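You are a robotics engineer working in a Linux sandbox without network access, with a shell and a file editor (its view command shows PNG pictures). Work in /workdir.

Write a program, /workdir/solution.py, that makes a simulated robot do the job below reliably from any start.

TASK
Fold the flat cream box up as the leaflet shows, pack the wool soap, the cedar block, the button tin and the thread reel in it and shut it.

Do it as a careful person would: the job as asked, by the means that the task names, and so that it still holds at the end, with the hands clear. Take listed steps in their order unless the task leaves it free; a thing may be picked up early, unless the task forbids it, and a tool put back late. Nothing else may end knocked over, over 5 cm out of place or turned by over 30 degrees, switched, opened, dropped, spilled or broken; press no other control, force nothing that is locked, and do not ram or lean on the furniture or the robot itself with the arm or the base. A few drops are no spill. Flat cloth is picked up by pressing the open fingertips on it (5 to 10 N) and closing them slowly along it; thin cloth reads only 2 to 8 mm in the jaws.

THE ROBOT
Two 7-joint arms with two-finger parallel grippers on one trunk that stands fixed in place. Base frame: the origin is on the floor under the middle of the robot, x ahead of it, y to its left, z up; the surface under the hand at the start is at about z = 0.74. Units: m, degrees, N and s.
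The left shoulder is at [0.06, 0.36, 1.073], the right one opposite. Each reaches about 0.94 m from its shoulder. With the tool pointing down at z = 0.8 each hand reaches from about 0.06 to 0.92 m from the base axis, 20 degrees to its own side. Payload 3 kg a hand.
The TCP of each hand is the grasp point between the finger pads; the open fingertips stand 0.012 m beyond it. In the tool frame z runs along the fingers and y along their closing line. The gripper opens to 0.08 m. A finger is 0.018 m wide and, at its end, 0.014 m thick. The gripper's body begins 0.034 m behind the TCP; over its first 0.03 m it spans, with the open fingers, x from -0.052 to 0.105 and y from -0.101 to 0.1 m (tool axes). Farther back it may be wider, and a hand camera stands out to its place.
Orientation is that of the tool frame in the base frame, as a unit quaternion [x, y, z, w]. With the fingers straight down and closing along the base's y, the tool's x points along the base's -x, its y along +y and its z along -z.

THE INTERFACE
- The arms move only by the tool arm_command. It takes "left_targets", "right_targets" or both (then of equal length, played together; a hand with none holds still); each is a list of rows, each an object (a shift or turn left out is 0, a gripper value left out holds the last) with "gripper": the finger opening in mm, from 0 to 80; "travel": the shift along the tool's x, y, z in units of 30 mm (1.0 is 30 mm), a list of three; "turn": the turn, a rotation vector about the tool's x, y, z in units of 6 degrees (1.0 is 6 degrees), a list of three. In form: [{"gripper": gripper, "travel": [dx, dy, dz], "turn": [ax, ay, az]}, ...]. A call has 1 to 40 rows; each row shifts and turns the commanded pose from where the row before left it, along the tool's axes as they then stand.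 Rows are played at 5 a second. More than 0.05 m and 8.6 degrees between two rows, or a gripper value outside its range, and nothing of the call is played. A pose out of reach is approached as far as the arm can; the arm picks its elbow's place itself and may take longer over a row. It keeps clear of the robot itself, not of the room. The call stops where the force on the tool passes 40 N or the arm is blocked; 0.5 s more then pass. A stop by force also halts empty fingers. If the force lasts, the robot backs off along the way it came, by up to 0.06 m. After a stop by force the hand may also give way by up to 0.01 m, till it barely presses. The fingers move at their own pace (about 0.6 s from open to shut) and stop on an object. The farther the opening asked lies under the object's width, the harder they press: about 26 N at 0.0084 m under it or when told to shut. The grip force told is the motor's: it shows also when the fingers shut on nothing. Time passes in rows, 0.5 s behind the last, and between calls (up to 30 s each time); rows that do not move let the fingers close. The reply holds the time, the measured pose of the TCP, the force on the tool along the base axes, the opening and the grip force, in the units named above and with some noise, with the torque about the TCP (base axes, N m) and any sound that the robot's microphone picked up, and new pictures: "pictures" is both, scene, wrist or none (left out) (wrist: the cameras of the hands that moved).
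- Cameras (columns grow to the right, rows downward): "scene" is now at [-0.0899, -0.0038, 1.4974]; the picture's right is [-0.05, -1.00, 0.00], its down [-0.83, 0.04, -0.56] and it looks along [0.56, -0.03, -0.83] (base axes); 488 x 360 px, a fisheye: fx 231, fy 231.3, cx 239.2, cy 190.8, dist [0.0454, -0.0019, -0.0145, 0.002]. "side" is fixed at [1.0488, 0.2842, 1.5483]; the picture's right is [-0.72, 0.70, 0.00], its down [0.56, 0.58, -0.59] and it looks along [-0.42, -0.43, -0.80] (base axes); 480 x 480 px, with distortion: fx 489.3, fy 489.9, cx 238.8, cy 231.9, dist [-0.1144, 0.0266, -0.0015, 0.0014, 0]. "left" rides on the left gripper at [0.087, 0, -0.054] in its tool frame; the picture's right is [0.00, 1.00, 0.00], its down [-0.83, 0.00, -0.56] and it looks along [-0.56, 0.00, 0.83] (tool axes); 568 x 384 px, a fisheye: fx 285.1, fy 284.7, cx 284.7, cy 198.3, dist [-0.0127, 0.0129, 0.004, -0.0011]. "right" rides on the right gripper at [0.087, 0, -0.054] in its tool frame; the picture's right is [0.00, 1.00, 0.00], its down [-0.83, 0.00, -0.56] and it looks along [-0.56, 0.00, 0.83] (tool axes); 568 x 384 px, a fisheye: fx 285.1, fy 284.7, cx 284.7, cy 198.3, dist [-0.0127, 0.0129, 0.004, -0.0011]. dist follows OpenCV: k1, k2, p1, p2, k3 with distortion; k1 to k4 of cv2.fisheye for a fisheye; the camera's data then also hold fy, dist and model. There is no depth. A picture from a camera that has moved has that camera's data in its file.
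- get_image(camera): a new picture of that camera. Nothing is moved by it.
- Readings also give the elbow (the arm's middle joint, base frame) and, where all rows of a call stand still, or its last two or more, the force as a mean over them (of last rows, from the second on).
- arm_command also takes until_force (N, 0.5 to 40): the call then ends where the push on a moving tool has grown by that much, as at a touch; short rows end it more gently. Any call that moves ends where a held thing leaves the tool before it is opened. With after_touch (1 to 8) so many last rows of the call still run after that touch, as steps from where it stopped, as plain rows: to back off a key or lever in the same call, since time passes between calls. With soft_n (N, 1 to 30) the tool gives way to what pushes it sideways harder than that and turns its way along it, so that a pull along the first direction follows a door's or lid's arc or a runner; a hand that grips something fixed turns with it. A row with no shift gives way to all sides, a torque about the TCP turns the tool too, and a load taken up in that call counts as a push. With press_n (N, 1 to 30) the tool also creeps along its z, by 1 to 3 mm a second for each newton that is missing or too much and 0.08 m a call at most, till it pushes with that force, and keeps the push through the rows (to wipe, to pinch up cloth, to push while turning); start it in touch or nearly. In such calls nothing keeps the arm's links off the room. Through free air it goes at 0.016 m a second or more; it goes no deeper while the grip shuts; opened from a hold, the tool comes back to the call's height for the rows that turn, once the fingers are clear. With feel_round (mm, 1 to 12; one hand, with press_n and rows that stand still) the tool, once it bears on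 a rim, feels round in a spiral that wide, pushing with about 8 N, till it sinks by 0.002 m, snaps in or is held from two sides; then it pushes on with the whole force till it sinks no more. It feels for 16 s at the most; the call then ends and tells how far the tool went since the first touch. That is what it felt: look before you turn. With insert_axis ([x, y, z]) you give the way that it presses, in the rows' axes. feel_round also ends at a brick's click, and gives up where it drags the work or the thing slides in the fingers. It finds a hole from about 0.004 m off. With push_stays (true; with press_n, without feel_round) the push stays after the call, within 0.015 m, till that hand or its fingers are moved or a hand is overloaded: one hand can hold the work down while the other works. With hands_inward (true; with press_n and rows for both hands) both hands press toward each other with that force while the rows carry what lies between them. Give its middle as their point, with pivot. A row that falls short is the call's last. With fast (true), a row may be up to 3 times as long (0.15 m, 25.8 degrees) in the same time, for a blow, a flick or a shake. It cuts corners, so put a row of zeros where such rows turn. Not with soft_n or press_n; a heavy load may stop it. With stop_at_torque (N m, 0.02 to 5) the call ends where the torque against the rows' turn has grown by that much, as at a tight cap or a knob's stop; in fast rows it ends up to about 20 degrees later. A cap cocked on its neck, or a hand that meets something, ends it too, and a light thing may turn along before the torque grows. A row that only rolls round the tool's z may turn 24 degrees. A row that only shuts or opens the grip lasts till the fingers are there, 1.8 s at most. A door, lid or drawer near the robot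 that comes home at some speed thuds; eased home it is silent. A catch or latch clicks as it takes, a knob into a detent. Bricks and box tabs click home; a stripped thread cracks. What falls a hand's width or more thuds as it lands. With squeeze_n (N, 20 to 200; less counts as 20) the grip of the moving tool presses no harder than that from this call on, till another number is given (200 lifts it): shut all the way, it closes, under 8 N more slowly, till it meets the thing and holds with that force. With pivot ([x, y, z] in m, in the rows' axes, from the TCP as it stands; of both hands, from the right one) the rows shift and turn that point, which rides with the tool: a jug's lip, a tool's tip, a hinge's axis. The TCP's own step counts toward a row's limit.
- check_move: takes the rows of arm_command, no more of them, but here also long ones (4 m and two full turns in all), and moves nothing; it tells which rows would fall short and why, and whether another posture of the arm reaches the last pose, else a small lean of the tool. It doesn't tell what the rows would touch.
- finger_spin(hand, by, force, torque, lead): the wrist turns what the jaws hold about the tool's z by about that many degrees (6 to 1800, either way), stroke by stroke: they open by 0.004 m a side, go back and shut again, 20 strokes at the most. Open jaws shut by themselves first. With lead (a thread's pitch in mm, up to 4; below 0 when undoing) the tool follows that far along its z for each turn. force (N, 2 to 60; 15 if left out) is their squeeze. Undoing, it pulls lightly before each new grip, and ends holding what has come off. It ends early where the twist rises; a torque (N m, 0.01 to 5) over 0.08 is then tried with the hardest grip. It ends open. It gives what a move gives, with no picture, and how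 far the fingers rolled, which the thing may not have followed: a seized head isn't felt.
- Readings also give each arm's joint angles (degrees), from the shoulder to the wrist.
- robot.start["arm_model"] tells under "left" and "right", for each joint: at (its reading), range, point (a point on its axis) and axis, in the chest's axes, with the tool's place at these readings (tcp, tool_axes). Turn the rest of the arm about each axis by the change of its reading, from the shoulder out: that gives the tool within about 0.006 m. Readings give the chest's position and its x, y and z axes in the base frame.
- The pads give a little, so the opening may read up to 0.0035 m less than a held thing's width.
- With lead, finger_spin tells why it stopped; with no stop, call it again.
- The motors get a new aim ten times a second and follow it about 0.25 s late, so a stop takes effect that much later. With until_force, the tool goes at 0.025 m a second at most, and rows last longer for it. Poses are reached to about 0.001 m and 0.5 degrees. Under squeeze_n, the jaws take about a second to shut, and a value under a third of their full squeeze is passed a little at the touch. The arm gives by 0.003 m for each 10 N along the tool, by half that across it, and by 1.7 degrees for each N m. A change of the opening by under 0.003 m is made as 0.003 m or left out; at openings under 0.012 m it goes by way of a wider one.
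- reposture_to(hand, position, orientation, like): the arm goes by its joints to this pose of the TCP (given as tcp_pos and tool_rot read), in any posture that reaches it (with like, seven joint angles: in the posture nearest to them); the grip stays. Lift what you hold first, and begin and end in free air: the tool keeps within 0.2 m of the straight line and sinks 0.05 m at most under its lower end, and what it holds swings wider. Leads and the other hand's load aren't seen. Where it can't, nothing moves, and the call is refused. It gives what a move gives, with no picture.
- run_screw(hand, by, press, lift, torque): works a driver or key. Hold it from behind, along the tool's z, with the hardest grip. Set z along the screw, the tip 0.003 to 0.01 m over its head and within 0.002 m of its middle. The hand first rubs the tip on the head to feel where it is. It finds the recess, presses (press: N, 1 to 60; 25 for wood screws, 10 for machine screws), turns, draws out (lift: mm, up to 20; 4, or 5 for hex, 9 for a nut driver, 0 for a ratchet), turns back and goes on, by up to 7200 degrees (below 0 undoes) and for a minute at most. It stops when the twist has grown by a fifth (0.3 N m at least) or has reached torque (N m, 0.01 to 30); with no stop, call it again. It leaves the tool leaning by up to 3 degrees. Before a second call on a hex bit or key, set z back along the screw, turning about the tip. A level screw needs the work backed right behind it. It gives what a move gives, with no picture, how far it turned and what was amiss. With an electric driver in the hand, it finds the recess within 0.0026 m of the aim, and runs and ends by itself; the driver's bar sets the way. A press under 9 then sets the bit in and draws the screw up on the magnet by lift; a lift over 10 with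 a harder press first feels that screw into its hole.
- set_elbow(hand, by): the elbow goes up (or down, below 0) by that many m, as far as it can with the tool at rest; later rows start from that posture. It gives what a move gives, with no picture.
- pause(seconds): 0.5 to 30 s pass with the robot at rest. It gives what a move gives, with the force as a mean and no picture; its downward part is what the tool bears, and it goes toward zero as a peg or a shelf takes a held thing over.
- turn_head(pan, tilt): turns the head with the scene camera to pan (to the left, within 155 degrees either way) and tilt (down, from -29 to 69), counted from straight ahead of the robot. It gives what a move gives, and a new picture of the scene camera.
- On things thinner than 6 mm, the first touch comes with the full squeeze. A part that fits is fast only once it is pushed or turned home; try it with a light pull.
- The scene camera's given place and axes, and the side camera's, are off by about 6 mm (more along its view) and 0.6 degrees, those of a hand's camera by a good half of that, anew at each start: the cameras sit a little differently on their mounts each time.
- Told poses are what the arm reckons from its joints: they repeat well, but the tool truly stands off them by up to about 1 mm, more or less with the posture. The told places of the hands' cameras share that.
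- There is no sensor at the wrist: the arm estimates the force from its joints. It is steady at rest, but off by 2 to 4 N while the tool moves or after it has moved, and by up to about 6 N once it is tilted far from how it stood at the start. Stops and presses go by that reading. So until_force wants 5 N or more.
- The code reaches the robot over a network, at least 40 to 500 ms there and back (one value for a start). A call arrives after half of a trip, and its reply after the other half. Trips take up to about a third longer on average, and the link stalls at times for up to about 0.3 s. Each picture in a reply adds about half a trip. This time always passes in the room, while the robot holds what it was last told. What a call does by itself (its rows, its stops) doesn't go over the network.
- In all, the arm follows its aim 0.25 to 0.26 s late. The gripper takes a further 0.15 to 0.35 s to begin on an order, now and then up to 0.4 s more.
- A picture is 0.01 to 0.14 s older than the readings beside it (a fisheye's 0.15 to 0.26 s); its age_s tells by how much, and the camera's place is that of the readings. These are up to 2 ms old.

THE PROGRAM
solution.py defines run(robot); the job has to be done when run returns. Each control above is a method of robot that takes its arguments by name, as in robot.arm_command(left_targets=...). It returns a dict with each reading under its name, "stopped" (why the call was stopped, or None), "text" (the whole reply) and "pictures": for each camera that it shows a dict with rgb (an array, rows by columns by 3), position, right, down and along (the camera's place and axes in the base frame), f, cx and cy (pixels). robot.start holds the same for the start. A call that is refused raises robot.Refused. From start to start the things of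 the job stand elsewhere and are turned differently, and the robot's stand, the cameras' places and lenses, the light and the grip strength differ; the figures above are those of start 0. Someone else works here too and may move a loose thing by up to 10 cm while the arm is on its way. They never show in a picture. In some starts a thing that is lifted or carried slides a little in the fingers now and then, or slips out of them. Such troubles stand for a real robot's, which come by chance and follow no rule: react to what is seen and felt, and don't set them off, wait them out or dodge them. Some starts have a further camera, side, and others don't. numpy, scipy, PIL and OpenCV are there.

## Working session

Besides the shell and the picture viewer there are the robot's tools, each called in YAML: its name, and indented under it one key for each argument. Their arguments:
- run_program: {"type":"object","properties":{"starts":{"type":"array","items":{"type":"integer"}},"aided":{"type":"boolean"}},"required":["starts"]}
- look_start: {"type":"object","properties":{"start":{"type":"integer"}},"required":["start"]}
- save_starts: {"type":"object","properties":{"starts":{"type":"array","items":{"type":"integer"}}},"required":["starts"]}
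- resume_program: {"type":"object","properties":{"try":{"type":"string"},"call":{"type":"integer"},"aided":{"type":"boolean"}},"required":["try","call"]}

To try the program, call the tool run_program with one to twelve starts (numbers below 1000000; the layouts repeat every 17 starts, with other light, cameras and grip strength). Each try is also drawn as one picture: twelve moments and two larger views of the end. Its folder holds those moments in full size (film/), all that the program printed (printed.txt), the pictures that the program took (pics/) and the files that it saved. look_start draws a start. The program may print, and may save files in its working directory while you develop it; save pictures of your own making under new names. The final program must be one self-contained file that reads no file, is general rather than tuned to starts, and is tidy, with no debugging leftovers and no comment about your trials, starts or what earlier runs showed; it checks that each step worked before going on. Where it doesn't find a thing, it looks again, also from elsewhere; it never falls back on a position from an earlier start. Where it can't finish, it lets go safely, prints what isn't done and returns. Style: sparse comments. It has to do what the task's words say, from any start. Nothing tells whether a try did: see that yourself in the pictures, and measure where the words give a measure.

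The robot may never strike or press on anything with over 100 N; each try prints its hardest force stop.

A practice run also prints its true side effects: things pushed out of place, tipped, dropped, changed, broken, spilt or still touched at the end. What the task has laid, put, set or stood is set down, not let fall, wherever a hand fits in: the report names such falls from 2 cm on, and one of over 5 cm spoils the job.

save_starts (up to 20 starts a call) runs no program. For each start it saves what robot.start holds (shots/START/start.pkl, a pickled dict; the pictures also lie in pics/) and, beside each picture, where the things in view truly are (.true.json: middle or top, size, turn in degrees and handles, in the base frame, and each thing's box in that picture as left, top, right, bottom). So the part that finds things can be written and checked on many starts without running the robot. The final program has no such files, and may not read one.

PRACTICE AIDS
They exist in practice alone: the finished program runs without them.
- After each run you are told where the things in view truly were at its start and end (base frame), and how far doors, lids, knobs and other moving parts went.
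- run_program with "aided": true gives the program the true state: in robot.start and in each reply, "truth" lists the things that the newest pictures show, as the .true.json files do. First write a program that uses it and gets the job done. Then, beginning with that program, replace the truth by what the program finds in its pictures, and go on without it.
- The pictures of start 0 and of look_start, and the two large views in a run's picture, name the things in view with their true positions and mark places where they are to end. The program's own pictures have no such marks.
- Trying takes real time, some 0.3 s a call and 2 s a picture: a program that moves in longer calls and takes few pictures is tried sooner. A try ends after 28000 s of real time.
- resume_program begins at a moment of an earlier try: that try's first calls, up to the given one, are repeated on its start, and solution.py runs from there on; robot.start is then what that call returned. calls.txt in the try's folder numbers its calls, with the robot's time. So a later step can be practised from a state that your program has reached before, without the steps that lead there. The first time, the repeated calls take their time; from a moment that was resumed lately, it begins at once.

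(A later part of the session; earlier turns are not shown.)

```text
truly, at the start (base frame, m): flat cream box middle [0.553, 0.043, 0.741], turned -178.0 degrees; wool soap middle [0.828, -0.059, 0.749], turned -1.0 degrees; flat cream box inside top [0.553, 0.041, 0.743], turned -178.0 degrees; cedar block middle [0.793, -0.144, 0.749], turned 5.0 degrees; button tin middle [0.335, 0.14, 0.749], turned 158.0 degrees; thread reel middle [0.363, -0.063, 0.75], turned -16.0 degrees; box leaflet middle [0.549, -0.414, 0.873], turned -173.0 degrees; flat cream box left front ear middle [0.65, 0.134, 0.741], turned to -0.0 degrees (shut 90.0, open 0.0); flat cream box inner wall middle [0.547, 0.175, 0.741], turned to 0.0 degrees (shut 90.0, open 0.0); flat cream box wall top middle [0.548, 0.152, 0.741], turned to -0.0 degrees (shut 90.0, open 0.0); flat cream box lid flap middle [0.563, -0.201, 0.741], turned to 0.0 degrees (shut 90.0, open 0.0); flat cream box front wall middle [0.549, 0.129, 0.741], turned to -0.0 degrees (shut 90.0, open 0.0); flat cream box lid middle [0.56, -0.124, 0.741], turned to 0.0 degrees (shut 90.0, open 0.0); flat cream box left side middle [0.654, 0.047, 0.741], turned to 0.0 degrees (shut 90.0, open 0.0); flat cream box left lid wing middle [0.651, -0.123, 0.741], turned to 0.0 degrees (shut 90.0, open 0.0); flat cream box right lid wing middle [0.468, -0.13, 0.741], turned to 0.0 degrees (shut 90.0, open 0.0)
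truly, at the end (base frame, m): flat cream box middle [0.573, 0.075, 0.741], turned -179.0 degrees; wool soap middle [0.536, 0.083, 0.752], turned 2.0 degrees; flat cream box inside top [0.573, 0.073, 0.743], turned -179.0 degrees; cedar block middle [0.608, 0.087, 0.752], turned 0.0 degrees; button tin middle [0.605, 0.043, 0.752], turned 158.0 degrees; thread reel middle [0.541, 0.041, 0.753], turned -14.0 degrees; box leaflet middle [0.549, -0.414, 0.873], turned -173.0 degrees; flat cream box wall top middle [0.572, 0.139, 0.781], turned to 80.5 degrees (shut 90.0, open 0.0); flat cream box front wall middle [0.572, 0.142, 0.761], turned to 89.3 degrees (shut 90.0, open 0.0); flat cream box left front ear middle [0.629, 0.139, 0.761], turned to 89.5 degrees (shut 90.0, open 0.0); flat cream box inner wall middle [0.572, 0.135, 0.762], turned to 98.3 degrees (shut 90.0, open 0.0); flat cream box lid flap middle [0.572, 0.13, 0.764], turned to 85.4 degrees (shut 90.0, open 0.0); flat cream box right front ear middle [0.514, 0.137, 0.761], turned to 89.5 degrees (shut 90.0, open 0.0); flat cream box lid middle [0.573, 0.068, 0.78], turned to 93.9 degrees (shut 90.0, open 0.0); flat cream box left lid wing middle [0.648, 0.071, 0.765], turned to 97.6 degrees (shut 90.0, open 0.0); flat cream box left side middle [0.655, 0.076, 0.761], turned to 89.1 degrees (shut 90.0, open 0.0)
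truly, parts that move: flat cream box left front ear turns from 90 (shut) to 0 (open) degrees: -0 at the start, -31.2 to 159.1 on the way, 89.5 at the end; flat cream box inner wall turns from 90 (shut) to 0 (open) degrees: 0 at the start, -0.3 to 101.3 on the way, 98.3 at the end; flat cream box wall top turns from 90 (shut) to 0 (open) degrees: -0 at the start, -0 to 98.5 on the way, 80.5 at the end; flat cream box lid flap turns from 90 (shut) to 0 (open) degrees: 0 at the start, 0 to 107.3 on the way, 85.4 at the end; flat cream box front wall turns from 90 (shut) to 0 (open) degrees: -0 at the start, -0 to 90.8 on the way, 89.3 at the end; flat cream box lid turns from 90 (shut) to 0 (open) degrees: 0 at the start, 0 to 93.9 on the way, 93.9 at the end; flat cream box left side turns from 90 (shut) to 0 (open) degrees: 0 at the start, 0 to 147.2 on the way, 89.1 at the end; flat cream box left lid wing turns from 90 (shut) to 0 (open) degrees: 0 at the start, 0 to 164.8 on the way, 97.6 at the end

start 111: the program ran to its end; ended at 1017 s after 534 calls; force stops 0; side effects: none; picture: runs/143_start111/film.png
truly, at the start (base frame, m): flat cream box middle [0.631, -0.127, 0.741], turned 159.0 degrees; wool soap middle [0.77, -0.28, 0.749], turned 99.0 degrees; flat cream box inside top [0.631, -0.128, 0.743], turned 159.0 degrees; cedar block middle [0.855, -0.137, 0.749], turned 16.0 degrees; button tin middle [0.407, -0.063, 0.749], turned 78.0 degrees; thread reel middle [0.393, -0.203, 0.75], turned 90.0 degrees; flat cream box right lid wing middle [0.486, -0.253, 0.741], turned to 0.0 degrees (shut 90.0, open 0.0); flat cream box lid flap middle [0.545, -0.355, 0.741], turned to 0.0 degrees (shut 90.0, open 0.0); box leaflet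 middle [0.619, -0.488, 0.873], turned -172.0 degrees; flat cream box lid middle [0.572, -0.283, 0.741], turned to -0.0 degrees (shut 90.0, open 0.0); flat cream box right back ear middle [0.507, -0.171, 0.741], turned to 0.0 degrees (shut 90.0, open 0.0); flat cream box back wall middle [0.601, -0.207, 0.741], turned to -0.0 degrees (shut 90.0, open 0.0); flat cream box left lid wing middle [0.657, -0.318, 0.741], turned to 0.0 degrees (shut 90.0, open 0.0); flat cream box right front ear middle [0.568, -0.009, 0.741], turned to -0.0 degrees (shut 90.0, open 0.0); flat cream box right side middle [0.537, -0.091, 0.741], turned to 0.0 degrees (shut 90.0, open 0.0); flat cream box left back ear middle [0.695, -0.242, 0.741], turned to 0.0 degrees (shut 90.0, open 0.0)
truly, at the end (base frame, m): flat cream box middle [0.58, 0.012, 0.741], turned 178.0 degrees; wool soap middle [0.545, 0.021, 0.752], turned 179.0 degrees; flat cream box inside top [0.58, 0.011, 0.743], turned 178.0 degrees; cedar block middle [0.617, 0.021, 0.752], turned -1.0 degrees; button tin middle [0.61, -0.021, 0.752], turned 77.0 degrees; thread reel middle [0.546, -0.02, 0.753], turned 119.0 degrees; box leaflet middle [0.619, -0.488, 0.873], turned -172.0 degrees; flat cream box wall top middle [0.581, 0.076, 0.781], turned to 81.4 degrees (shut 90.0, open 0.0); flat cream box front wall middle [0.582, 0.079, 0.761], turned to 89.3 degrees (shut 90.0, open 0.0); flat cream box inner wall middle [0.581, 0.072, 0.762], turned to 97.5 degrees (shut 90.0, open 0.0); flat cream box lid flap middle [0.581, 0.068, 0.765], turned to 86.0 degrees (shut 90.0, open 0.0); flat cream box left front ear middle [0.639, 0.074, 0.761], turned to 89.5 degrees (shut 90.0, open 0.0); flat cream box right front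 ear middle [0.524, 0.077, 0.761], turned to 89.5 degrees (shut 90.0, open 0.0)
truly, parts that move: flat cream box right lid wing turns from 90 (shut) to 0 (open) degrees: 0 at the start, 0 to 156.5 on the way, 92.7 at the end; flat cream box lid flap turns from 90 (shut) to 0 (open) degrees: 0 at the start, 0 to 105.1 on the way, 86 at the end; flat cream box lid turns from 90 (shut) to 0 (open) degrees: -0 at the start, -0 to 93.2 on the way, 93.2 at the end; flat cream box right back ear turns from 90 (shut) to 0 (open) degrees: 0 at the start, -53.4 to 151.9 on the way, 89.3 at the end; flat cream box back wall turns from 90 (shut) to 0 (open) degrees: -0 at the start, -0.1 to 90.6 on the way, 86.7 at the end; flat cream box left lid wing turns from 90 (shut) to 0 (open) degrees: 0 at the start, 0 to 163.8 on the way, 96.9 at the end; flat cream box right front ear turns from 90 (shut) to 0 (open) degrees: -0 at the start, -53.4 to 159.4 on the way, 89.5 at the end; flat cream box right side turns from 90 (shut) to 0 (open) degrees: 0 at the start, 0 to 152.8 on the way, 90.7 at the end

start 112: the program ran to its end; ended at 1236 s after 677 calls; force stops 0; side effects: none; picture: runs/143_start112/film.png
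truly, at the start (base frame, m): flat cream box middle [0.627, -0.09, 0.741], turned 164.0 degrees; wool soap middle [0.857, -0.115, 0.749], turned 164.0 degrees; flat cream box inside top [0.626, -0.092, 0.743], turned 164.0 degrees; cedar block middle [0.802, 0.028, 0.749], turned 41.0 degrees; button tin middle [0.401, -0.046, 0.749], turned 71.0 degrees; thread reel middle [0.447, -0.124, 0.75], turned -50.0 degrees; flat cream box right lid wing middle [0.492, -0.228, 0.741], turned to 0.0 degrees (shut 90.0, open 0.0); flat cream box inner wall middle [0.663, 0.036, 0.741], turned to 0.0 degrees (shut 90.0, open 0.0); flat cream box lid flap middle [0.56, -0.325, 0.741], turned to 0.0 degrees (shut 90.0, open 0.0); flat cream box wall top middle [0.657, 0.015, 0.741], turned to -0.0 degrees (shut 90.0, open 0.0); flat cream box right back ear middle [0.506, -0.145, 0.741], turned to 0.0 degrees (shut 90.0, open 0.0); flat cream box lid middle [0.581, -0.251, 0.741], turned to -0.0 degrees (shut 90.0, open 0.0); flat cream box right front ear middle [0.554, 0.022, 0.741], turned to -0.0 degrees (shut 90.0, open 0.0); flat cream box front wall middle [0.65, -0.007, 0.741], turned to -0.0 degrees (shut 90.0, open 0.0); flat cream box back wall middle [0.603, -0.173, 0.741], turned to -0.0 degrees (shut 90.0, open 0.0); flat cream box left front ear middle [0.748, -0.034, 0.741], turned to -0.0 degrees (shut 90.0, open 0.0)
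truly, at the end (base frame, m): flat cream box middle [0.582, 0.013, 0.741], turned 180.0 degrees; wool soap middle [0.546, 0.021, 0.752], turned -180.0 degrees; flat cream box inside top [0.582, 0.011, 0.743], turned 180.0 degrees; cedar block middle [0.618, 0.024, 0.752], turned 0.0 degrees; button tin middle [0.612, -0.022, 0.752], turned 72.0 degrees; thread reel middle [0.548, -0.022, 0.753], turned 10.0 degrees; box leaflet middle [0.654, -0.546, 0.873], turned -171.0 degrees; flat cream box wall top middle [0.582, 0.076, 0.781], turned to 81.6 degrees (shut 90.0, open 0.0); flat cream box front wall middle [0.582, 0.08, 0.761], turned to 89.3 degrees (shut 90.0, open 0.0); flat cream box inner wall middle [0.582, 0.073, 0.762], turned to 97.4 degrees (shut 90.0, open 0.0); flat cream box left front ear middle [0.64, 0.076, 0.761], turned to 89.5 degrees (shut 90.0, open 0.0); flat cream box lid flap middle [0.582, 0.068, 0.764], turned to 85.2 degrees (shut 90.0, open 0.0); flat cream box right front ear middle [0.525, 0.076, 0.761], turned to 89.5 degrees (shut 90.0, open 0.0); flat cream box back wall middle [0.581, -0.055, 0.761], turned to 86.8 degrees (shut 90.0, open 0.0)
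truly, parts that move: flat cream box right lid wing turns from 90 (shut) to 0 (open) degrees: 0 at the start, 0 to 157.6 on the way, 93.5 at the end; flat cream box inner wall turns from 90 (shut) to 0 (open) degrees: 0 at the start, 0 to 106.6 on the way, 97.4 at the end; flat cream box lid flap turns from 90 (shut) to 0 (open) degrees: 0 at the start, 0 to 108.3 on the way, 85.2 at the end; flat cream box wall top turns from 90 (shut) to 0 (open) degrees: -0 at the start, -0.3 to 98.7 on the way, 81.6 at the end; flat cream box right back ear turns from 90 (shut) to 0 (open) degrees: 0 at the start, -50.2 to 154.4 on the way, 89.3 at the end; flat cream box lid turns from 90 (shut) to 0 (open) degrees: -0 at the start, -0 to 94.2 on the way, 93.9 at the end; flat cream box right front ear turns from 90 (shut) to 0 (open) degrees: -0 at the start, -50.2 to 160.4 on the way, 89.5 at the end; flat cream box front wall turns from 90 (shut) to 0 (open) degrees: -0 at the start, -0 to 90.8 on the way, 89.3 at the end
button tin: nothing in the fingers
Stopped: shutting the lid did not work. Not done: shutting the lid.

start 113: the program ran to its end; ended at 932 s after 507 calls; force stops 0; side effects: none; picture: runs/143_start113/film.png
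truly, at the start (base frame, m): flat cream box middle [0.568, -0.014, 0.741], turned -156.0 degrees; wool soap middle [0.827, -0.049, 0.749], turned -120.0 degrees; flat cream box inside top [0.569, -0.016, 0.743], turned -156.0 degrees; cedar block middle [0.77, 0.067, 0.749], turned -134.0 degrees; button tin middle [0.406, -0.089, 0.749], turned -109.0 degrees; thread reel middle [0.355, -0.213, 0.75], turned -114.0 degrees; box leaflet middle [0.56, -0.425, 0.873], turned 179.0 degrees; flat cream box right lid wing middle [0.552, -0.207, 0.741], turned to 0.0 degrees (shut 90.0, open 0.0); flat cream box lid flap middle [0.666, -0.238, 0.741], turned to 0.0 degrees (shut 90.0, open 0.0); flat cream box lid middle [0.635, -0.168, 0.741], turned to -0.0 degrees (shut 90.0, open 0.0); flat cream box right back ear middle [0.51, -0.133, 0.741], turned to 0.0 degrees (shut 90.0, open 0.0); flat cream box back wall middle [0.603, -0.093, 0.741], turned to -0.0 degrees (shut 90.0, open 0.0); flat cream box left lid wing middle [0.72, -0.133, 0.741], turned to 0.0 degrees (shut 90.0, open 0.0); flat cream box right side middle [0.475, -0.055, 0.741], turned to 0.0 degrees (shut 90.0, open 0.0); flat cream box inner wall middle [0.515, 0.106, 0.741], turned to 0.0 degrees (shut 90.0, open 0.0); flat cream box left front ear middle [0.626, 0.106, 0.741], turned to -0.0 degrees (shut 90.0, open 0.0)
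truly, at the end (base frame, m): flat cream box middle [0.573, 0.059, 0.741], turned -179.0 degrees; wool soap middle [0.539, 0.067, 0.752], turned -179.0 degrees; flat cream box inside top [0.573, 0.058, 0.743], turned -179.0 degrees; cedar block middle [0.609, 0.071, 0.752], turned -179.0 degrees; button tin middle [0.605, 0.027, 0.752], turned -108.0 degrees; thread reel middle [0.542, 0.025, 0.753], turned -113.0 degrees; box leaflet middle [0.56, -0.425, 0.873], turned 179.0 degrees; flat cream box wall top middle [0.571, 0.123, 0.781], turned to 80.4 degrees (shut 90.0, open 0.0); flat cream box front wall middle [0.571, 0.126, 0.761], turned to 89.3 degrees (shut 90.0, open 0.0); flat cream box left front ear middle [0.629, 0.124, 0.761], turned to 89.5 degrees (shut 90.0, open 0.0); flat cream box lid flap middle [0.571, 0.115, 0.766], turned to 86.1 degrees (shut 90.0, open 0.0); flat cream box inner wall middle [0.571, 0.119, 0.762], turned to 98.4 degrees (shut 90.0, open 0.0); flat cream box right front ear middle [0.514, 0.121, 0.761], turned to 89.5 degrees (shut 90.0, open 0.0); flat cream box lid middle [0.573, 0.052, 0.781], turned to 93.0 degrees (shut 90.0, open 0.0); flat cream box left lid wing middle [0.648, 0.057, 0.766], turned to 95.5 degrees (shut 90.0, open 0.0); flat cream box left side middle [0.654, 0.062, 0.761], turned to 88.9 degrees (shut 90.0, open 0.0)
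truly, parts that move: flat cream box right lid wing turns from 90 (shut) to 0 (open) degrees: 0 at the start, 0 to 157.7 on the way, 93.3 at the end; flat cream box lid flap turns from 90 (shut) to 0 (open) degrees: 0 at the start, 0 to 105.7 on the way, 86.1 at the end; flat cream box lid turns from 90 (shut) to 0 (open) degrees: -0 at the start, -0 to 93 on the way, 93 at the end; flat cream box right back ear turns from 90 (shut) to 0 (open) degrees: 0 at the start, -51.4 to 154.8 on the way, 89.3 at the end; flat cream box back wall turns from 90 (shut) to 0 (open) degrees: -0 at the start, -0.2 to 90.6 on the way, 86.7 at the end; flat cream box left lid wing turns from 90 (shut) to 0 (open) degrees: 0 at the start, 0 to 161.7 on the way, 95.5 at the end; flat cream box right side turns from 90 (shut) to 0 (open) degrees: 0 at the start, 0 to 152.3 on the way, 90.4 at the end; flat cream box inner wall turns from 90 (shut) to 0 (open) degrees: 0 at the start, 0 to 109.7 on the way, 98.4 at the end

start 114: the program ran to its end; ended at 944 s after 522 calls; force stops 0; side effects: none; picture: runs/143_start114/film.png
truly, at the start (base frame, m): flat cream box middle [0.56, -0.05, 0.741], turned -178.0 degrees; wool soap middle [0.867, -0.113, 0.749], turned -159.0 degrees; flat cream box inside top [0.56, -0.051, 0.743], turned -178.0 degrees; cedar block middle [0.793, -0.148, 0.749], turned 89.0 degrees; button tin middle [0.405, -0.161, 0.749], turned -136.0 degrees; thread reel middle [0.41, -0.265, 0.75], turned 53.0 degrees; flat cream box right front ear middle [0.455, 0.033, 0.741], turned to -0.0 degrees (shut 90.0, open 0.0); flat cream box inner wall middle [0.554, 0.082, 0.741], turned to 0.0 degrees (shut 90.0, open 0.0);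 flat cream box wall top middle [0.555, 0.059, 0.741], turned to -0.0 degrees (shut 90.0, open 0.0); flat cream box front wall middle [0.556, 0.037, 0.741], turned to -0.0 degrees (shut 90.0, open 0.0); flat cream box right side middle [0.459, -0.054, 0.741], turned to 0.0 degrees (shut 90.0, open 0.0); box leaflet middle [0.626, -0.543, 0.873], turned 177.0 degrees; flat cream box left front ear middle [0.657, 0.042, 0.741], turned to -0.0 degrees (shut 90.0, open 0.0); flat cream box right back ear middle [0.463, -0.139, 0.741], turned to 0.0 degrees (shut 90.0, open 0.0); flat cream box left side middle [0.661, -0.045, 0.741], turned to 0.0 degrees (shut 90.0, open 0.0); flat cream box lid flap middle [0.57, -0.293, 0.741], turned to 0.0 degrees (shut 90.0, open 0.0)
truly, at the end (base frame, m): flat cream box middle [0.576, 0.017, 0.741], turned -180.0 degrees; wool soap middle [0.539, 0.024, 0.752], turned -180.0 degrees; flat cream box inside top [0.576, 0.015, 0.743], turned -180.0 degrees; cedar block middle [0.614, 0.027, 0.752], turned 1.0 degrees; button tin middle [0.608, -0.017, 0.752], turned -135.0 degrees; thread reel middle [0.543, -0.019, 0.753], turned -37.0 degrees; box leaflet middle [0.626, -0.543, 0.873], turned 177.0 degrees; flat cream box wall top middle [0.576, 0.08, 0.781], turned to 80.6 degrees (shut 90.0, open 0.0); flat cream box front wall middle [0.576, 0.083, 0.761], turned to 89.3 degrees (shut 90.0, open 0.0); flat cream box left front ear middle [0.634, 0.08, 0.761], turned to 89.5 degrees (shut 90.0, open 0.0); flat cream box inner wall middle [0.576, 0.076, 0.762], turned to 98.2 degrees (shut 90.0, open 0.0); flat cream box lid flap middle [0.576, 0.072, 0.765], turned to 85.9 degrees (shut 90.0, open 0.0); flat cream box right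 front ear middle [0.519, 0.08, 0.76], turned to 89.5 degrees (shut 90.0, open 0.0)
truly, parts that move: flat cream box right front ear turns from 90 (shut) to 0 (open) degrees: -0 at the start, -58.1 to 157.2 on the way, 89.5 at the end; flat cream box inner wall turns from 90 (shut) to 0 (open) degrees: 0 at the start, -0.2 to 106 on the way, 98.2 at the end; flat cream box wall top turns from 90 (shut) to 0 (open) degrees: -0 at the start, -0.6 to 99 on the way, 80.6 at the end; flat cream box front wall turns from 90 (shut) to 0 (open) degrees: -0 at the start, -0 to 90.8 on the way, 89.3 at the end; flat cream box right side turns from 90 (shut) to 0 (open) degrees: 0 at the start, 0 to 154.2 on the way, 91.5 at the end; flat cream box left front ear turns from 90 (shut) to 0 (open) degrees: -0 at the start, -28 to 157.9 on the way, 89.5 at the end; flat cream box right back ear turns from 90 (shut) to 0 (open) degrees: 0 at the start, -58 to 154.6 on the way, 89.3 at the end; flat cream box left side turns from 90 (shut) to 0 (open) degrees: 0 at the start, 0 to 146.4 on the way, 89 at the end

start 116: the program ran to its end; ended at 1071 s after 511 calls; force stops 1, the hardest at 40 N; side effects: none; picture: runs/143_start116/film.png
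truly, at the start (base frame, m): flat cream box middle [0.585, -0.102, 0.741], turned 166.0 degrees; wool soap middle [0.8, -0.014, 0.749], turned -3.0 degrees; flat cream box inside top [0.584, -0.104, 0.743], turned 166.0 degrees; cedar block middle [0.749, -0.266, 0.749], turned -28.0 degrees; button tin middle [0.431, -0.004, 0.749], turned 24.0 degrees; thread reel middle [0.396, -0.222, 0.75], turned -8.0 degrees; flat cream box right front ear middle [0.507, 0.006, 0.741], turned to -0.0 degrees (shut 90.0, open 0.0); flat cream box inner wall middle [0.616, 0.026, 0.741], turned to 0.0 degrees (shut 90.0, open 0.0); flat cream box wall top middle [0.611, 0.004, 0.741], turned to -0.0 degrees (shut 90.0, open 0.0); flat cream box right side middle [0.487, -0.078, 0.741], turned to 0.0 degrees (shut 90.0, open 0.0); flat cream box front wall middle [0.605, -0.018, 0.741], turned to -0.0 degrees (shut 90.0, open 0.0); box leaflet middle [0.59, -0.488, 0.873], turned 173.0 degrees; flat cream box lid flap middle [0.527, -0.339, 0.741], turned to 0.0 degrees (shut 90.0, open 0.0); flat cream box right lid wing middle [0.456, -0.246, 0.741], turned to 0.0 degrees (shut 90.0, open 0.0); flat cream box lid middle [0.545, -0.265, 0.741], turned to -0.0 degrees (shut 90.0, open 0.0); flat cream box right back ear middle [0.467, -0.162, 0.741], turned to 0.0 degrees (shut 90.0, open 0.0)
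truly, at the end (base frame, m): flat cream box middle [0.579, 0.012, 0.741], turned 178.0 degrees; wool soap middle [0.543, 0.022, 0.752], turned -2.0 degrees; flat cream box inside top [0.578, 0.01, 0.743], turned 178.0 degrees; cedar block middle [0.615, 0.021, 0.752], turned -2.0 degrees; button tin middle [0.609, -0.023, 0.752], turned 22.0 degrees; thread reel middle [0.546, -0.022, 0.753], turned -69.0 degrees; box leaflet middle [0.59, -0.488, 0.873], turned 173.0 degrees; flat cream box wall top middle [0.581, 0.076, 0.781], turned to 81.0 degrees (shut 90.0, open 0.0); flat cream box front wall middle [0.581, 0.079, 0.761], turned to 89.3 degrees (shut 90.0, open 0.0); flat cream box lid flap middle [0.58, 0.067, 0.766], turned to 86.3 degrees (shut 90.0, open 0.0); flat cream box inner wall middle [0.581, 0.072, 0.762], turned to 97.9 degrees (shut 90.0, open 0.0); flat cream box left front ear middle [0.638, 0.074, 0.761], turned to 89.5 degrees (shut 90.0, open 0.0); flat cream box right front ear middle [0.524, 0.077, 0.761], turned to 89.5 degrees (shut 90.0, open 0.0); flat cream box back wall middle [0.576, -0.056, 0.761], turned to 86.7 degrees (shut 90.0, open 0.0)
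truly, parts that move: flat cream box right front ear turns from 90 (shut) to 0 (open) degrees: -0 at the start, -51.9 to 156.1 on the way, 89.5 at the end; flat cream box inner wall turns from 90 (shut) to 0 (open) degrees: 0 at the start, 0 to 108.4 on the way, 97.9 at the end; flat cream box wall top turns from 90 (shut) to 0 (open) degrees: -0 at the start, -0 to 98.7 on the way, 81 at the end; flat cream box right side turns from 90 (shut) to 0 (open) degrees: 0 at the start, 0 to 152.4 on the way, 90.6 at the end; flat cream box front wall turns from 90 (shut) to 0 (open) degrees: -0 at the start, -0 to 90.8 on the way, 89.3 at the end; flat cream box lid flap turns from 90 (shut) to 0 (open) degrees: 0 at the start, 0 to 108.5 on the way, 86.3 at the end; flat cream box right lid wing turns from 90 (shut) to 0 (open) degrees: 0 at the start, 0 to 156.1 on the way, 92.7 at the end; flat cream box lid turns from 90 (shut) to 0 (open) degrees: -0 at the start, -0 to 92.8 on the way, 92.8 at the end
sliding the blank: stopped in row 8 (left hand): the force on the tool passed its limit at 40 N (the readings are from after the stop); the commanded pose is now the measured one

start 119: the program ran to its end; ended at 855 s after 521 calls; force stops 0; side effects: none; picture: runs/143_start119/film.png
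truly, at the start (base frame, m): flat cream box middle [0.593, -0.021, 0.741], turned -175.0 degrees; wool soap middle [0.826, 0.024, 0.749], turned -48.0 degrees; flat cream box inside top [0.593, -0.023, 0.743], turned -175.0 degrees; cedar block middle [0.783, -0.215, 0.749], turned -140.0 degrees; button tin middle [0.395, -0.03, 0.749], turned 49.0 degrees; thread reel middle [0.446, -0.148, 0.75], turned 32.0 degrees; box leaflet middle [0.661, -0.431, 0.873], turned -180.0 degrees; flat cream box inner wall middle [0.581, 0.11, 0.741], turned to 0.0 degrees (shut 90.0, open 0.0); flat cream box wall top middle [0.583, 0.088, 0.741], turned to -0.0 degrees (shut 90.0, open 0.0); flat cream box lid flap middle [0.615, -0.264, 0.741], turned to 0.0 degrees (shut 90.0, open 0.0); flat cream box front wall middle [0.585, 0.065, 0.741], turned to -0.0 degrees (shut 90.0, open 0.0); flat cream box right front ear middle [0.485, 0.057, 0.741], turned to -0.0 degrees (shut 90.0, open 0.0); flat cream box lid middle [0.608, -0.187, 0.741], turned to -0.0 degrees (shut 90.0, open 0.0); flat cream box right lid wing middle [0.518, -0.198, 0.741], turned to 0.0 degrees (shut 90.0, open 0.0); flat cream box left front ear middle [0.686, 0.075, 0.741], turned to -0.0 degrees (shut 90.0, open 0.0); flat cream box left lid wing middle [0.7, -0.182, 0.741], turned to 0.0 degrees (shut 90.0, open 0.0)
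truly, at the end (base frame, m): flat cream box middle [0.579, 0.065, 0.741], turned -179.0 degrees; wool soap middle [0.543, 0.073, 0.752], turned 1.0 degrees; flat cream box inside top [0.579, 0.063, 0.743], turned -179.0 degrees; cedar block middle [0.615, 0.076, 0.752], turned -180.0 degrees; button tin middle [0.611, 0.032, 0.752], turned 50.0 degrees; thread reel middle [0.548, 0.027, 0.753], turned -58.0 degrees; box leaflet middle [0.661, -0.431, 0.873], turned -180.0 degrees; flat cream box wall top middle [0.578, 0.129, 0.781], turned to 79.9 degrees (shut 90.0, open 0.0); flat cream box front wall middle [0.578, 0.132, 0.761], turned to 89.3 degrees (shut 90.0, open 0.0); flat cream box left front ear middle [0.636, 0.129, 0.761], turned to 89.5 degrees (shut 90.0, open 0.0); flat cream box lid flap middle [0.579, 0.12, 0.766], turned to 86.1 degrees (shut 90.0, open 0.0); flat cream box inner wall middle [0.579, 0.125, 0.763], turned to 98.9 degrees (shut 90.0, open 0.0); flat cream box right front ear middle [0.521, 0.128, 0.761], turned to 89.5 degrees (shut 90.0, open 0.0); flat cream box lid middle [0.579, 0.058, 0.781], turned to 93.1 degrees (shut 90.0, open 0.0); flat cream box left lid wing middle [0.655, 0.061, 0.766], turned to 94.1 degrees (shut 90.0, open 0.0); flat cream box left side middle [0.661, 0.066, 0.761], turned to 88.9 degrees (shut 90.0, open 0.0)
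truly, parts that move: flat cream box inner wall turns from 90 (shut) to 0 (open) degrees: 0 at the start, 0 to 109.3 on the way, 98.9 at the end; flat cream box wall top turns from 90 (shut) to 0 (open) degrees: -0 at the start, -0.3 to 98.5 on the way, 79.9 at the end; flat cream box lid flap turns from 90 (shut) to 0 (open) degrees: 0 at the start, 0 to 101.7 on the way, 86.1 at the end; flat cream box front wall turns from 90 (shut) to 0 (open) degrees: -0 at the start, -0 to 90.8 on the way, 89.3 at the end; flat cream box right front ear turns from 90 (shut) to 0 (open) degrees: -0 at the start, -42 to 159.6 on the way, 89.5 at the end; flat cream box lid turns from 90 (shut) to 0 (open) degrees: -0 at the start, -0 to 93.1 on the way, 93.1 at the end; flat cream box right lid wing turns from 90 (shut) to 0 (open) degrees: 0 at the start, 0 to 159.8 on the way, 94.3 at the end; flat cream box left front ear turns from 90 (shut) to 0 (open) degrees: -0 at the start, -27.9 to 157.2 on the way, 89.5 at the end

start 120: the program ran to its end; ended at 1003 s after 585 calls; force stops 0; side effects: none; picture: runs/143_start120/film.png
truly, at the start (base frame, m): flat cream box middle [0.626, -0.014, 0.741], turned -172.0 degrees; wool soap middle [0.839, -0.043, 0.749], turned 42.0 degrees; flat cream box inside top [0.627, -0.015, 0.743], turned -172.0 degrees; cedar block middle [0.793, 0.032, 0.749], turned -13.0 degrees; button tin middle [0.42, 0.098, 0.749], turned 77.0 degrees; thread reel middle [0.426, -0.133, 0.75], turned 128.0 degrees; flat cream box inner wall middle [0.609, 0.117, 0.741], turned to 0.0 degrees (shut 90.0, open 0.0); box leaflet middle [0.614, -0.45, 0.873], turned -171.0 degrees; flat cream box wall top middle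 [0.612, 0.094, 0.741], turned to -0.0 degrees (shut 90.0, open 0.0); flat cream box right lid wing middle [0.559, -0.194, 0.741], turned to 0.0 degrees (shut 90.0, open 0.0); flat cream box lid flap middle [0.659, -0.255, 0.741], turned to 0.0 degrees (shut 90.0, open 0.0); flat cream box front wall middle [0.615, 0.072, 0.741], turned to -0.0 degrees (shut 90.0, open 0.0); flat cream box lid middle [0.649, -0.18, 0.741], turned to -0.0 degrees (shut 90.0, open 0.0); flat cream box right front ear middle [0.515, 0.059, 0.741], turned to -0.0 degrees (shut 90.0, open 0.0); flat cream box right back ear middle [0.538, -0.112, 0.741], turned to 0.0 degrees (shut 90.0, open 0.0); flat cream box left front ear middle [0.715, 0.087, 0.741], turned to -0.0 degrees (shut 90.0, open 0.0)
truly, at the end (base frame, m): flat cream box middle [0.581, 0.054, 0.741], turned -180.0 degrees; wool soap middle [0.547, 0.062, 0.752], turned 1.0 degrees; flat cream box inside top [0.581, 0.053, 0.743], turned -180.0 degrees; cedar block middle [0.617, 0.065, 0.752], turned 0.0 degrees; button tin middle [0.614, 0.022, 0.752], turned 21.0 degrees; thread reel middle [0.549, 0.018, 0.753], turned 128.0 degrees; box leaflet middle [0.614, -0.45, 0.873], turned -171.0 degrees; flat cream box wall top middle [0.581, 0.118, 0.781], turned to 80.3 degrees (shut 90.0, open 0.0); flat cream box front wall middle [0.581, 0.121, 0.761], turned to 89.3 degrees (shut 90.0, open 0.0); flat cream box inner wall middle [0.581, 0.114, 0.762], turned to 98.5 degrees (shut 90.0, open 0.0); flat cream box left front ear middle [0.639, 0.118, 0.761], turned to 89.5 degrees (shut 90.0, open 0.0); flat cream box lid flap middle [0.581, 0.109, 0.765], turned to 85.9 degrees (shut 90.0, open 0.0); flat cream box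 right front ear middle [0.524, 0.117, 0.761], turned to 89.5 degrees (shut 90.0, open 0.0); flat cream box lid middle [0.581, 0.047, 0.78], turned to 93.3 degrees (shut 90.0, open 0.0)
truly, parts that move: flat cream box inner wall turns from 90 (shut) to 0 (open) degrees: 0 at the start, 0 to 101.7 on the way, 98.5 at the end; flat cream box wall top turns from 90 (shut) to 0 (open) degrees: -0 at the start, -0 to 98.5 on the way, 80.3 at the end; flat cream box right lid wing turns from 90 (shut) to 0 (open) degrees: 0 at the start, 0 to 157.9 on the way, 93.3 at the end; flat cream box lid flap turns from 90 (shut) to 0 (open) degrees: 0 at the start, 0 to 96.4 on the way, 85.9 at the end; flat cream box front wall turns from 90 (shut) to 0 (open) degrees: -0 at the start, -0 to 90.8 on the way, 89.3 at the end; flat cream box lid turns from 90 (shut) to 0 (open) degrees: -0 at the start, -0.1 to 93.3 on the way, 93.3 at the end; flat cream box right front ear turns from 90 (shut) to 0 (open) degrees: -0 at the start, -44.9 to 157 on the way, 89.5 at the end; flat cream box right back ear turns from 90 (shut) to 0 (open) degrees: 0 at the start, -44.8 to 155.8 on the way, 89.2 at the end
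folding the right side: something is in the way

start 134: the program ran to its end; ended at 1309 s after 680 calls; force stops 0; side effects: none; picture: runs/143_start134/film.png
truly, at the start (base frame, m): flat cream box middle [0.684, 0.075, 0.741], turned 160.0 degrees; wool soap middle [0.853, -0.043, 0.749], turned 25.0 degrees; flat cream box inside top [0.683, 0.074, 0.743], turned 160.0 degrees; cedar block middle [0.878, 0.155, 0.749], turned -126.0 degrees; button tin middle [0.482, 0.121, 0.749], turned -70.0 degrees; thread reel middle [0.478, -0.025, 0.75], turned 47.0 degrees; flat cream box right front ear middle [0.619, 0.192, 0.741], turned to -0.0 degrees (shut 90.0, open 0.0); box leaflet middle [0.641, -0.35, 0.873], turned 168.0 degrees; flat cream box right side middle [0.589, 0.11, 0.741], turned to 0.0 degrees (shut 90.0, open 0.0); flat cream box lid flap middle [0.601, -0.154, 0.741], turned to 0.0 degrees (shut 90.0, open 0.0); flat cream box inner wall middle [0.729, 0.199, 0.741], turned to 0.0 degrees (shut 90.0, open 0.0); flat cream box wall top middle [0.721, 0.178, 0.741], turned to -0.0 degrees (shut 90.0, open 0.0); flat cream box lid middle [0.627, -0.082, 0.741], turned to -0.0 degrees (shut 90.0, open 0.0); flat cream box front wall middle [0.713, 0.157, 0.741], turned to -0.0 degrees (shut 90.0, open 0.0); flat cream box left lid wing middle [0.712, -0.115, 0.741], turned to 0.0 degrees (shut 90.0, open 0.0); flat cream box right lid wing middle [0.54, -0.053, 0.741], turned to 0.0 degrees (shut 90.0, open 0.0)
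truly, at the end (base frame, m): flat cream box middle [0.587, 0.166, 0.741], turned 179.0 degrees; wool soap middle [0.55, 0.174, 0.752], turned -1.0 degrees; flat cream box inside top [0.587, 0.165, 0.743], turned 179.0 degrees; cedar block middle [0.624, 0.176, 0.752], turned 179.0 degrees; button tin middle [0.618, 0.132, 0.752], turned -160.0 degrees; thread reel middle [0.553, 0.13, 0.753], turned -15.0 degrees; box leaflet middle [0.641, -0.35, 0.873], turned 168.0 degrees; flat cream box wall top middle [0.588, 0.23, 0.781], turned to 83.0 degrees (shut 90.0, open 0.0); flat cream box front wall middle [0.588, 0.233, 0.761], turned to 89.3 degrees (shut 90.0, open 0.0); flat cream box lid flap middle [0.588, 0.221, 0.765], turned to 85.9 degrees (shut 90.0, open 0.0); flat cream box inner wall middle [0.588, 0.226, 0.762], turned to 95.8 degrees (shut 90.0, open 0.0); flat cream box left front ear middle [0.645, 0.229, 0.761], turned to 89.5 degrees (shut 90.0, open 0.0); flat cream box right front ear middle [0.531, 0.23, 0.76], turned to 89.5 degrees (shut 90.0, open 0.0); flat cream box lid middle [0.587, 0.159, 0.78], turned to 93.3 degrees (shut 90.0, open 0.0); flat cream box left lid wing middle [0.662, 0.161, 0.766], turned to 96.6 degrees (shut 90.0, open 0.0); flat cream box left side middle [0.668, 0.165, 0.761], turned to 90.5 degrees (shut 90.0, open 0.0)
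truly, parts that move: flat cream box right front ear turns from 90 (shut) to 0 (open) degrees: -0 at the start, -58.9 to 158.4 on the way, 89.5 at the end; flat cream box right side turns from 90 (shut) to 0 (open) degrees: 0 at the start, 0 to 154.4 on the way, 91.8 at the end; flat cream box lid flap turns from 90 (shut) to 0 (open) degrees: 0 at the start, 0 to 106.8 on the way, 85.9 at the end; flat cream box inner wall turns from 90 (shut) to 0 (open) degrees: 0 at the start, 0 to 99.5 on the way, 95.8 at the end; flat cream box wall top turns from 90 (shut) to 0 (open) degrees: -0 at the start, -0.2 to 99.1 on the way, 83 at the end; flat cream box lid turns from 90 (shut) to 0 (open) degrees: -0 at the start, -0 to 93.3 on the way, 93.3 at the end; flat cream box front wall turns from 90 (shut) to 0 (open) degrees: -0 at the start, -0 to 90.7 on the way, 89.3 at the end; flat cream box left lid wing turns from 90 (shut) to 0 (open) degrees: 0 at the start, 0 to 163.1 on the way, 96.6 at the end
cedar block: nothing in the fingers
```

View /workdir/runs/143_start112/film.png

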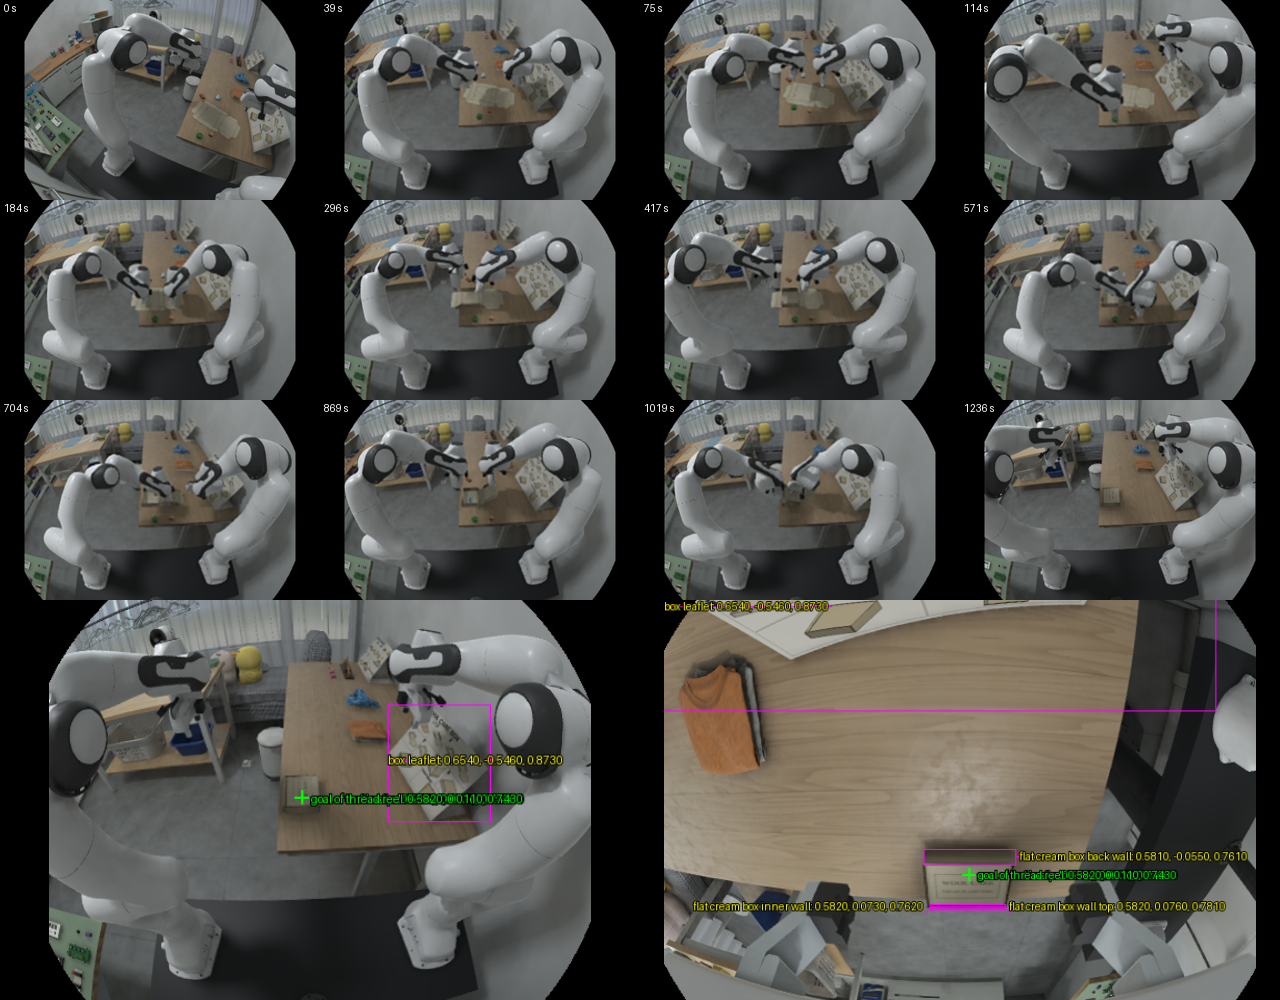

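```bash
cd /workdir/runs; ls 143_start112/pics/*.png | tail -14; ls 143_start112; cat ../new/p3*.py
```

```text
143_start112/pics/591_left.png
143_start112/pics/592_right.png
143_start112/pics/596_left.png
143_start112/pics/607_left.png
143_start112/pics/613_left.png
143_start112/pics/614_right.png
143_start112/pics/648_left.png
143_start112/pics/649_right.png
143_start112/pics/676_left.png
143_start112/pics/677_right.png
143_start112/pics/704_left.png
143_start112/pics/705_right.png
143_start112/pics/731_left.png
143_start112/pics/732_right.png
calls.txt
film
film.png
pics
printed.txt
solution.py
# ---------------------------------------------------------------- pictures

def hidden(eye, points, solids):
    """Which points lie behind one of the convex solids, each given by its faces' normals and limits."""
    covered = np.zeros(len(points), bool)
    for normals, limits in solids:
        rate, room = (eye - points) @ normals.T, limits - points @ normals.T
        t = room / np.where(np.abs(rate) < 1e-9, 1e-9, rate)
        enter, leave = np.where(rate < 0, t, 0).max(1), np.where(rate < 0, 1, t).min(1)
        covered |= np.maximum(enter, 0) < np.minimum(leave, 1)
    return covered


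def gap_to(solids, points):
    return min((points @ normals.T - limits).max(1).min() for normals, limits in solids)


class View:
    """A picture; fix is its camera's mounting error (shift and turn), wood the table's tone as that camera sees it."""

    def __init__(self, camera, picture, hands, fix, wood):
        self.camera, self.picture, self.fix, self.wood = camera, picture, fix, wood
        self.told = vec(picture['right'], picture['down'], picture['along'])
        smooth = cv2.GaussianBlur(picture['rgb'].astype(np.float32), (0, 0), 0.7)
        red, green, blue = np.log(smooth + 6).transpose(2, 0, 1)
        self.tones = np.dstack([(red + 2 * green + blue) / 4, red - green, blue - green]).astype(np.float32)
        self.lit = cv2.erode((cv2.blur(smooth.max(2), (3, 3)) > 5).astype(np.float32), np.ones((7, 7)), borderValue=0)
        self.hands = []
        for p, R, opening in hands:
            blocks = hand_blocks(opening)
            for block in blocks[:-2] if np.linalg.norm(p + R @ CAMERA_PLACE - self.eye) < 20 else blocks:
                normals = np.vstack([R.T, -R.T])
                self.hands.append((normals, np.r_[block[:, 1], -block[:, 0]] + normals @ p + 3))

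    @property
    def eye(self):
        return 1000 * vec(*self.picture['position']) + self.fix[:3] @ self.told

    def project(self, points):
        c, k = self.picture, self.picture['dist']
        axes = cv2.Rodrigues(np.radians(self.fix[3:]))[0].T @ self.told
        x, y, z = np.moveaxis((points - self.eye) @ axes.T, -1, 0)
        r = np.hypot(x, y) + 1e-9
        t = np.arctan2(r, z)
        scale = t * (1 + np.polyval(np.r_[k[3::-1], 0], np.minimum(t, 1.5) ** 2)) / r
        return np.stack([c['cx'] + c['f'] * x * scale, c['cy'] + c['fy'] * y * scale], -1)

    def read(self, pixels, image=None):
        image = self.tones if image is None else image
        flat = pixels.reshape(-1, 2).astype(np.float32)
        grid = np.vstack([flat, np.zeros((1024 - len(flat) % 1024, 2), np.float32)]).reshape(-1, 1024, 2)
        values = cv2.remap(image, grid, None, cv2.INTER_LINEAR)
        return values.reshape((-1,) + image.shape[2:])[:len(flat)].reshape(pixels.shape[:-1] + image.shape[2:])

    def sees(self, points, solids=()):
        return (self.read(self.project(points), self.lit) > 0.9) & ~hidden(self.eye, points, self.hands + list(solids))

    def sees_map(self, points, solids=()):
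        coarse = points[::3, ::3]
        seen = self.sees(coarse.reshape(-1, 3), solids).reshape(coarse.shape[:2]).astype(np.uint8)
        return cv2.erode(seen, np.ones((2, 2))).repeat(3, 0).repeat(3, 1)[:len(points), :points.shape[1]] > 0

    def slopes(self, pixels, normals, reach):
        """Changes of tone per pixel along each normal, every half pixel out to reach."""
        along = np.arange(-reach - 0.5, reach + 0.6, 0.5)[:, None, None] * normals[:, None, None]
        across = vec(-2, -1, 0, 1, 2)[:, None] * (normals[:, ::-1] * (1, -1))[:, None, None]
        tones = self.read(pixels[:, None, None] + along + across).mean(2)
        return tones[:, 2:] - tones[:, :-2]


class Outline:
    """The box's edges that a view should show, and how strongly it shows an edge near each."""

    def __init__(self, view, box, reach, solids=(), only=None):
        points, out, face = box.edges()
        toward = view.eye - points
        distance = np.linalg.norm(toward, axis=1)
        face_on, cut_on = (face * toward).sum(1) / distance, (out * toward).sum(1) / distance
        cut_width = CARD * cut_on * view.picture['f'] / distance
        crease = EDGES[:, 10] > 0
        folded = vec(0, *[box.angles[name] for name in NAMES[1:]])[EDGE_PANEL] > 40
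        on_face = face_on > 0.08
        raised = points[:, 2] > box.origin[2] + 5
        keep = np.where(crease, folded & (on_face | (cut_on > 0.08)), on_face | (cut_width > 1.5) & raised)
        keep &= True if only is None else only[EDGE_PANEL]
        keep[keep] = view.sees(points[keep], box.solids() + list(solids))
        self.points, self.panel = points[keep], EDGE_PANEL[keep]
        out, face, on_face, cut_width, crease = (part[keep] for part in (out, face, on_face, cut_width, crease))

        self.along, pixels = np.cross(out, face), view.project(self.points)
        J = np.stack([view.project(self.points + axis) - pixels for axis in (X, Y, Z)], 2)
        normals = np.einsum('nij,nj->ni', J, self.along)[:, ::-1] * (1, -1)
        away = np.einsum('nij,nj->ni', J, np.where(on_face[:, None], out, face))
        normals *= (np.sign((normals * away).sum(1)) / (np.linalg.norm(normals, axis=1) + 1e-9))[:, None]
        self.gradient = np.einsum('ni,nij->nj', normals, J)

        light, red, blue = np.moveaxis(view.slopes(pixels, normals, reach), -1, 0)
        darker = np.where(crease, 0, np.where(on_face, 1 * (cut_width > 0.7), -1))[:, None]
        light = np.where(darker == 0, 0.7 * light, np.maximum(-darker * light, 0))
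        warmer = np.maximum(red - 0.5 * blue, 0) * (darker >= 0)
        self.strength = np.hypot(light, 2.2 * warmer)
        self.offsets = np.arange(-reach, reach + 0.1, 0.5)

    def nearest(self, spread):
        """Offset in pixels and weight of the likeliest edge at each point."""
        s, rows = self.strength, np.arange(len(self.strength))
        peaks = (s[:, 1:-1] >= s[:, :-2]) & (s[:, 1:-1] > s[:, 2:])
        rating = peaks * np.tanh(s[:, 1:-1] / 0.12) * np.exp(-0.5 * (self.offsets[1:-1] / spread) ** 2)
        k = rating.argmax(1) + 1
        before, top, after = s[rows, k - 1], s[rows, k], s[rows, k + 1]
        offset = self.offsets[k] + 0.25 * (after - before) / np.maximum(2 * top - before - after, 1e-6)
        return offset, top ** 4 / (top ** 4 + 0.045 ** 4) * (rating.max(1) > 0)

    def agreement(self, spread=1.2):
        offset, weight = self.nearest(spread)
        return weight * np.exp(-0.5 * (offset / spread) ** 2)


def fit_box(views, box, doubt, spreads=(5, 4, 3, 2, 1.5, 1, 1), solids=()):
    """Fits the box to the views' edges; doubt names what may change, and by about how much."""
    keys, fixes = list(doubt), {view.camera: view.fix for view in views}
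    sigma, moved = vec(*doubt.values()), vec(*[fixes[key[0]][key[1]] if key[0] in fixes else 0 for key in keys])
    for spread in spreads:
        A, b = np.diag(sigma ** -2), -moved / sigma ** 2
        frames = dict(zip(NAMES, box.frames()))
        for view in views:
            outline = Outline(view, box, int(2 * spread) + 1, solids)
            P, columns = outline.points, []
            for key in keys:
                if key in NAMES:
                    (R, t), panel = frames[key], PANELS[NAMES.index(key)]
                    motion = np.radians(np.cross(R @ panel.axis, P - t - R @ panel.hinge)) * CARRIED[key][outline.panel, None]
                elif key == 'yaw':
                    motion = np.radians(np.cross(Z, P - box.origin))
                elif key in ('x', 'y', 'z'):
                    motion = np.eye(3)['xyz'.index(key)]
                else:
                    axis = -view.told[key[1] % 3] * (key[0] == view.camera)
                    motion = axis if key[1] < 3 else np.radians(np.cross(axis, P - view.eye))
                columns.append((outline.gradient * motion).sum(1))
            J = np.array(columns).T
            offset, weight = outline.nearest(spread)
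            weight = 0.5 * weight / (1 + (offset / (0.8 * spread)) ** 2) ** 2 / spread
            A, b = A + J.T @ (weight[:, None] * J), b + J.T @ (weight * offset)
        step = np.linalg.solve(A, b)
        moved += step
        change = dict(zip(keys, step))
        box = box.but(vec(*[change.get(k, 0) for k in 'xyz']), change.get('yaw', 0),
                      {name: box.angles[name] + change[name] for name in keys if name in NAMES})
        for camera, fix in fixes.items():
            fix += [change.get((camera, k), 0) for k in range(6)]
    return box


def agreement(views, box, solids=()):
    values = np.concatenate([Outline(view, box, 3, solids).agreement() for view in views])
    return values.sum() / (len(values) + 5)


def scan_place(views, box, solids=()):
    """A few poses of the box, within 120 mm of the given one, at which most of its edges meet an edge."""
    steps, turns = np.arange(-120, 121, 5), np.arange(-30, 31, 3)
    shifts = np.stack(np.meshgrid(steps, steps, 0, indexing='ij'), -1).reshape(-1, 1, 3)
    score = np.zeros((len(turns), len(shifts)))
    for view in views:
        slopes = np.array(np.gradient(cv2.GaussianBlur(view.tones, (0, 0), 1), axis=(1, 0))) * (1, 2.2, 1.1)
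        slopes /= np.sqrt((slopes ** 2).sum((0, 3), keepdims=True) + 0.03 ** 2)
        across = np.dstack([(slopes[0] ** 2 - slopes[1] ** 2).sum(2), 2 * slopes.prod(0).sum(2)])
        across = cv2.GaussianBlur(np.float32(across * view.lit[..., None]), (0, 0), 2.5)
        outline = Outline(view, box, 1, solids)
        for k, turn in enumerate(turns):
            places = box.but(turn=turn).world(box.local(outline.points[::2])) + shifts
            pixels = view.project(places)
            dx, dy = np.moveaxis(view.project(places + outline.along[::2] @ rot(Z, turn).T) - pixels, -1, 0)
            found = view.read(pixels, across)
            score[k] -= ((found[..., 0] * (dx ** 2 - dy ** 2) + found[..., 1] * 2 * dx * dy) / (dx ** 2 + dy ** 2 + 0.01)).sum(1)
    for _ in range(3):
        k, i = np.unravel_index(score.argmax(), score.shape)
        score[:, np.linalg.norm(shifts - shifts[i], axis=2)[:, 0] < 9] = 0
        yield box.but(shifts[i, 0], turns[k])


def scan_crease(views, box, name, angles, solids=()):
    """The box with one crease at the angle where the most of what it carries meets an edge."""
    def support(guess):
        outlines = [Outline(view, guess, 4, solids, CARRIED[name]) for view in views]
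        return sum((outline.agreement(1.8) - 0.4).sum() for outline in outlines)

    return max((box.but(angles={name: angle}) for angle in angles), key=support)
```

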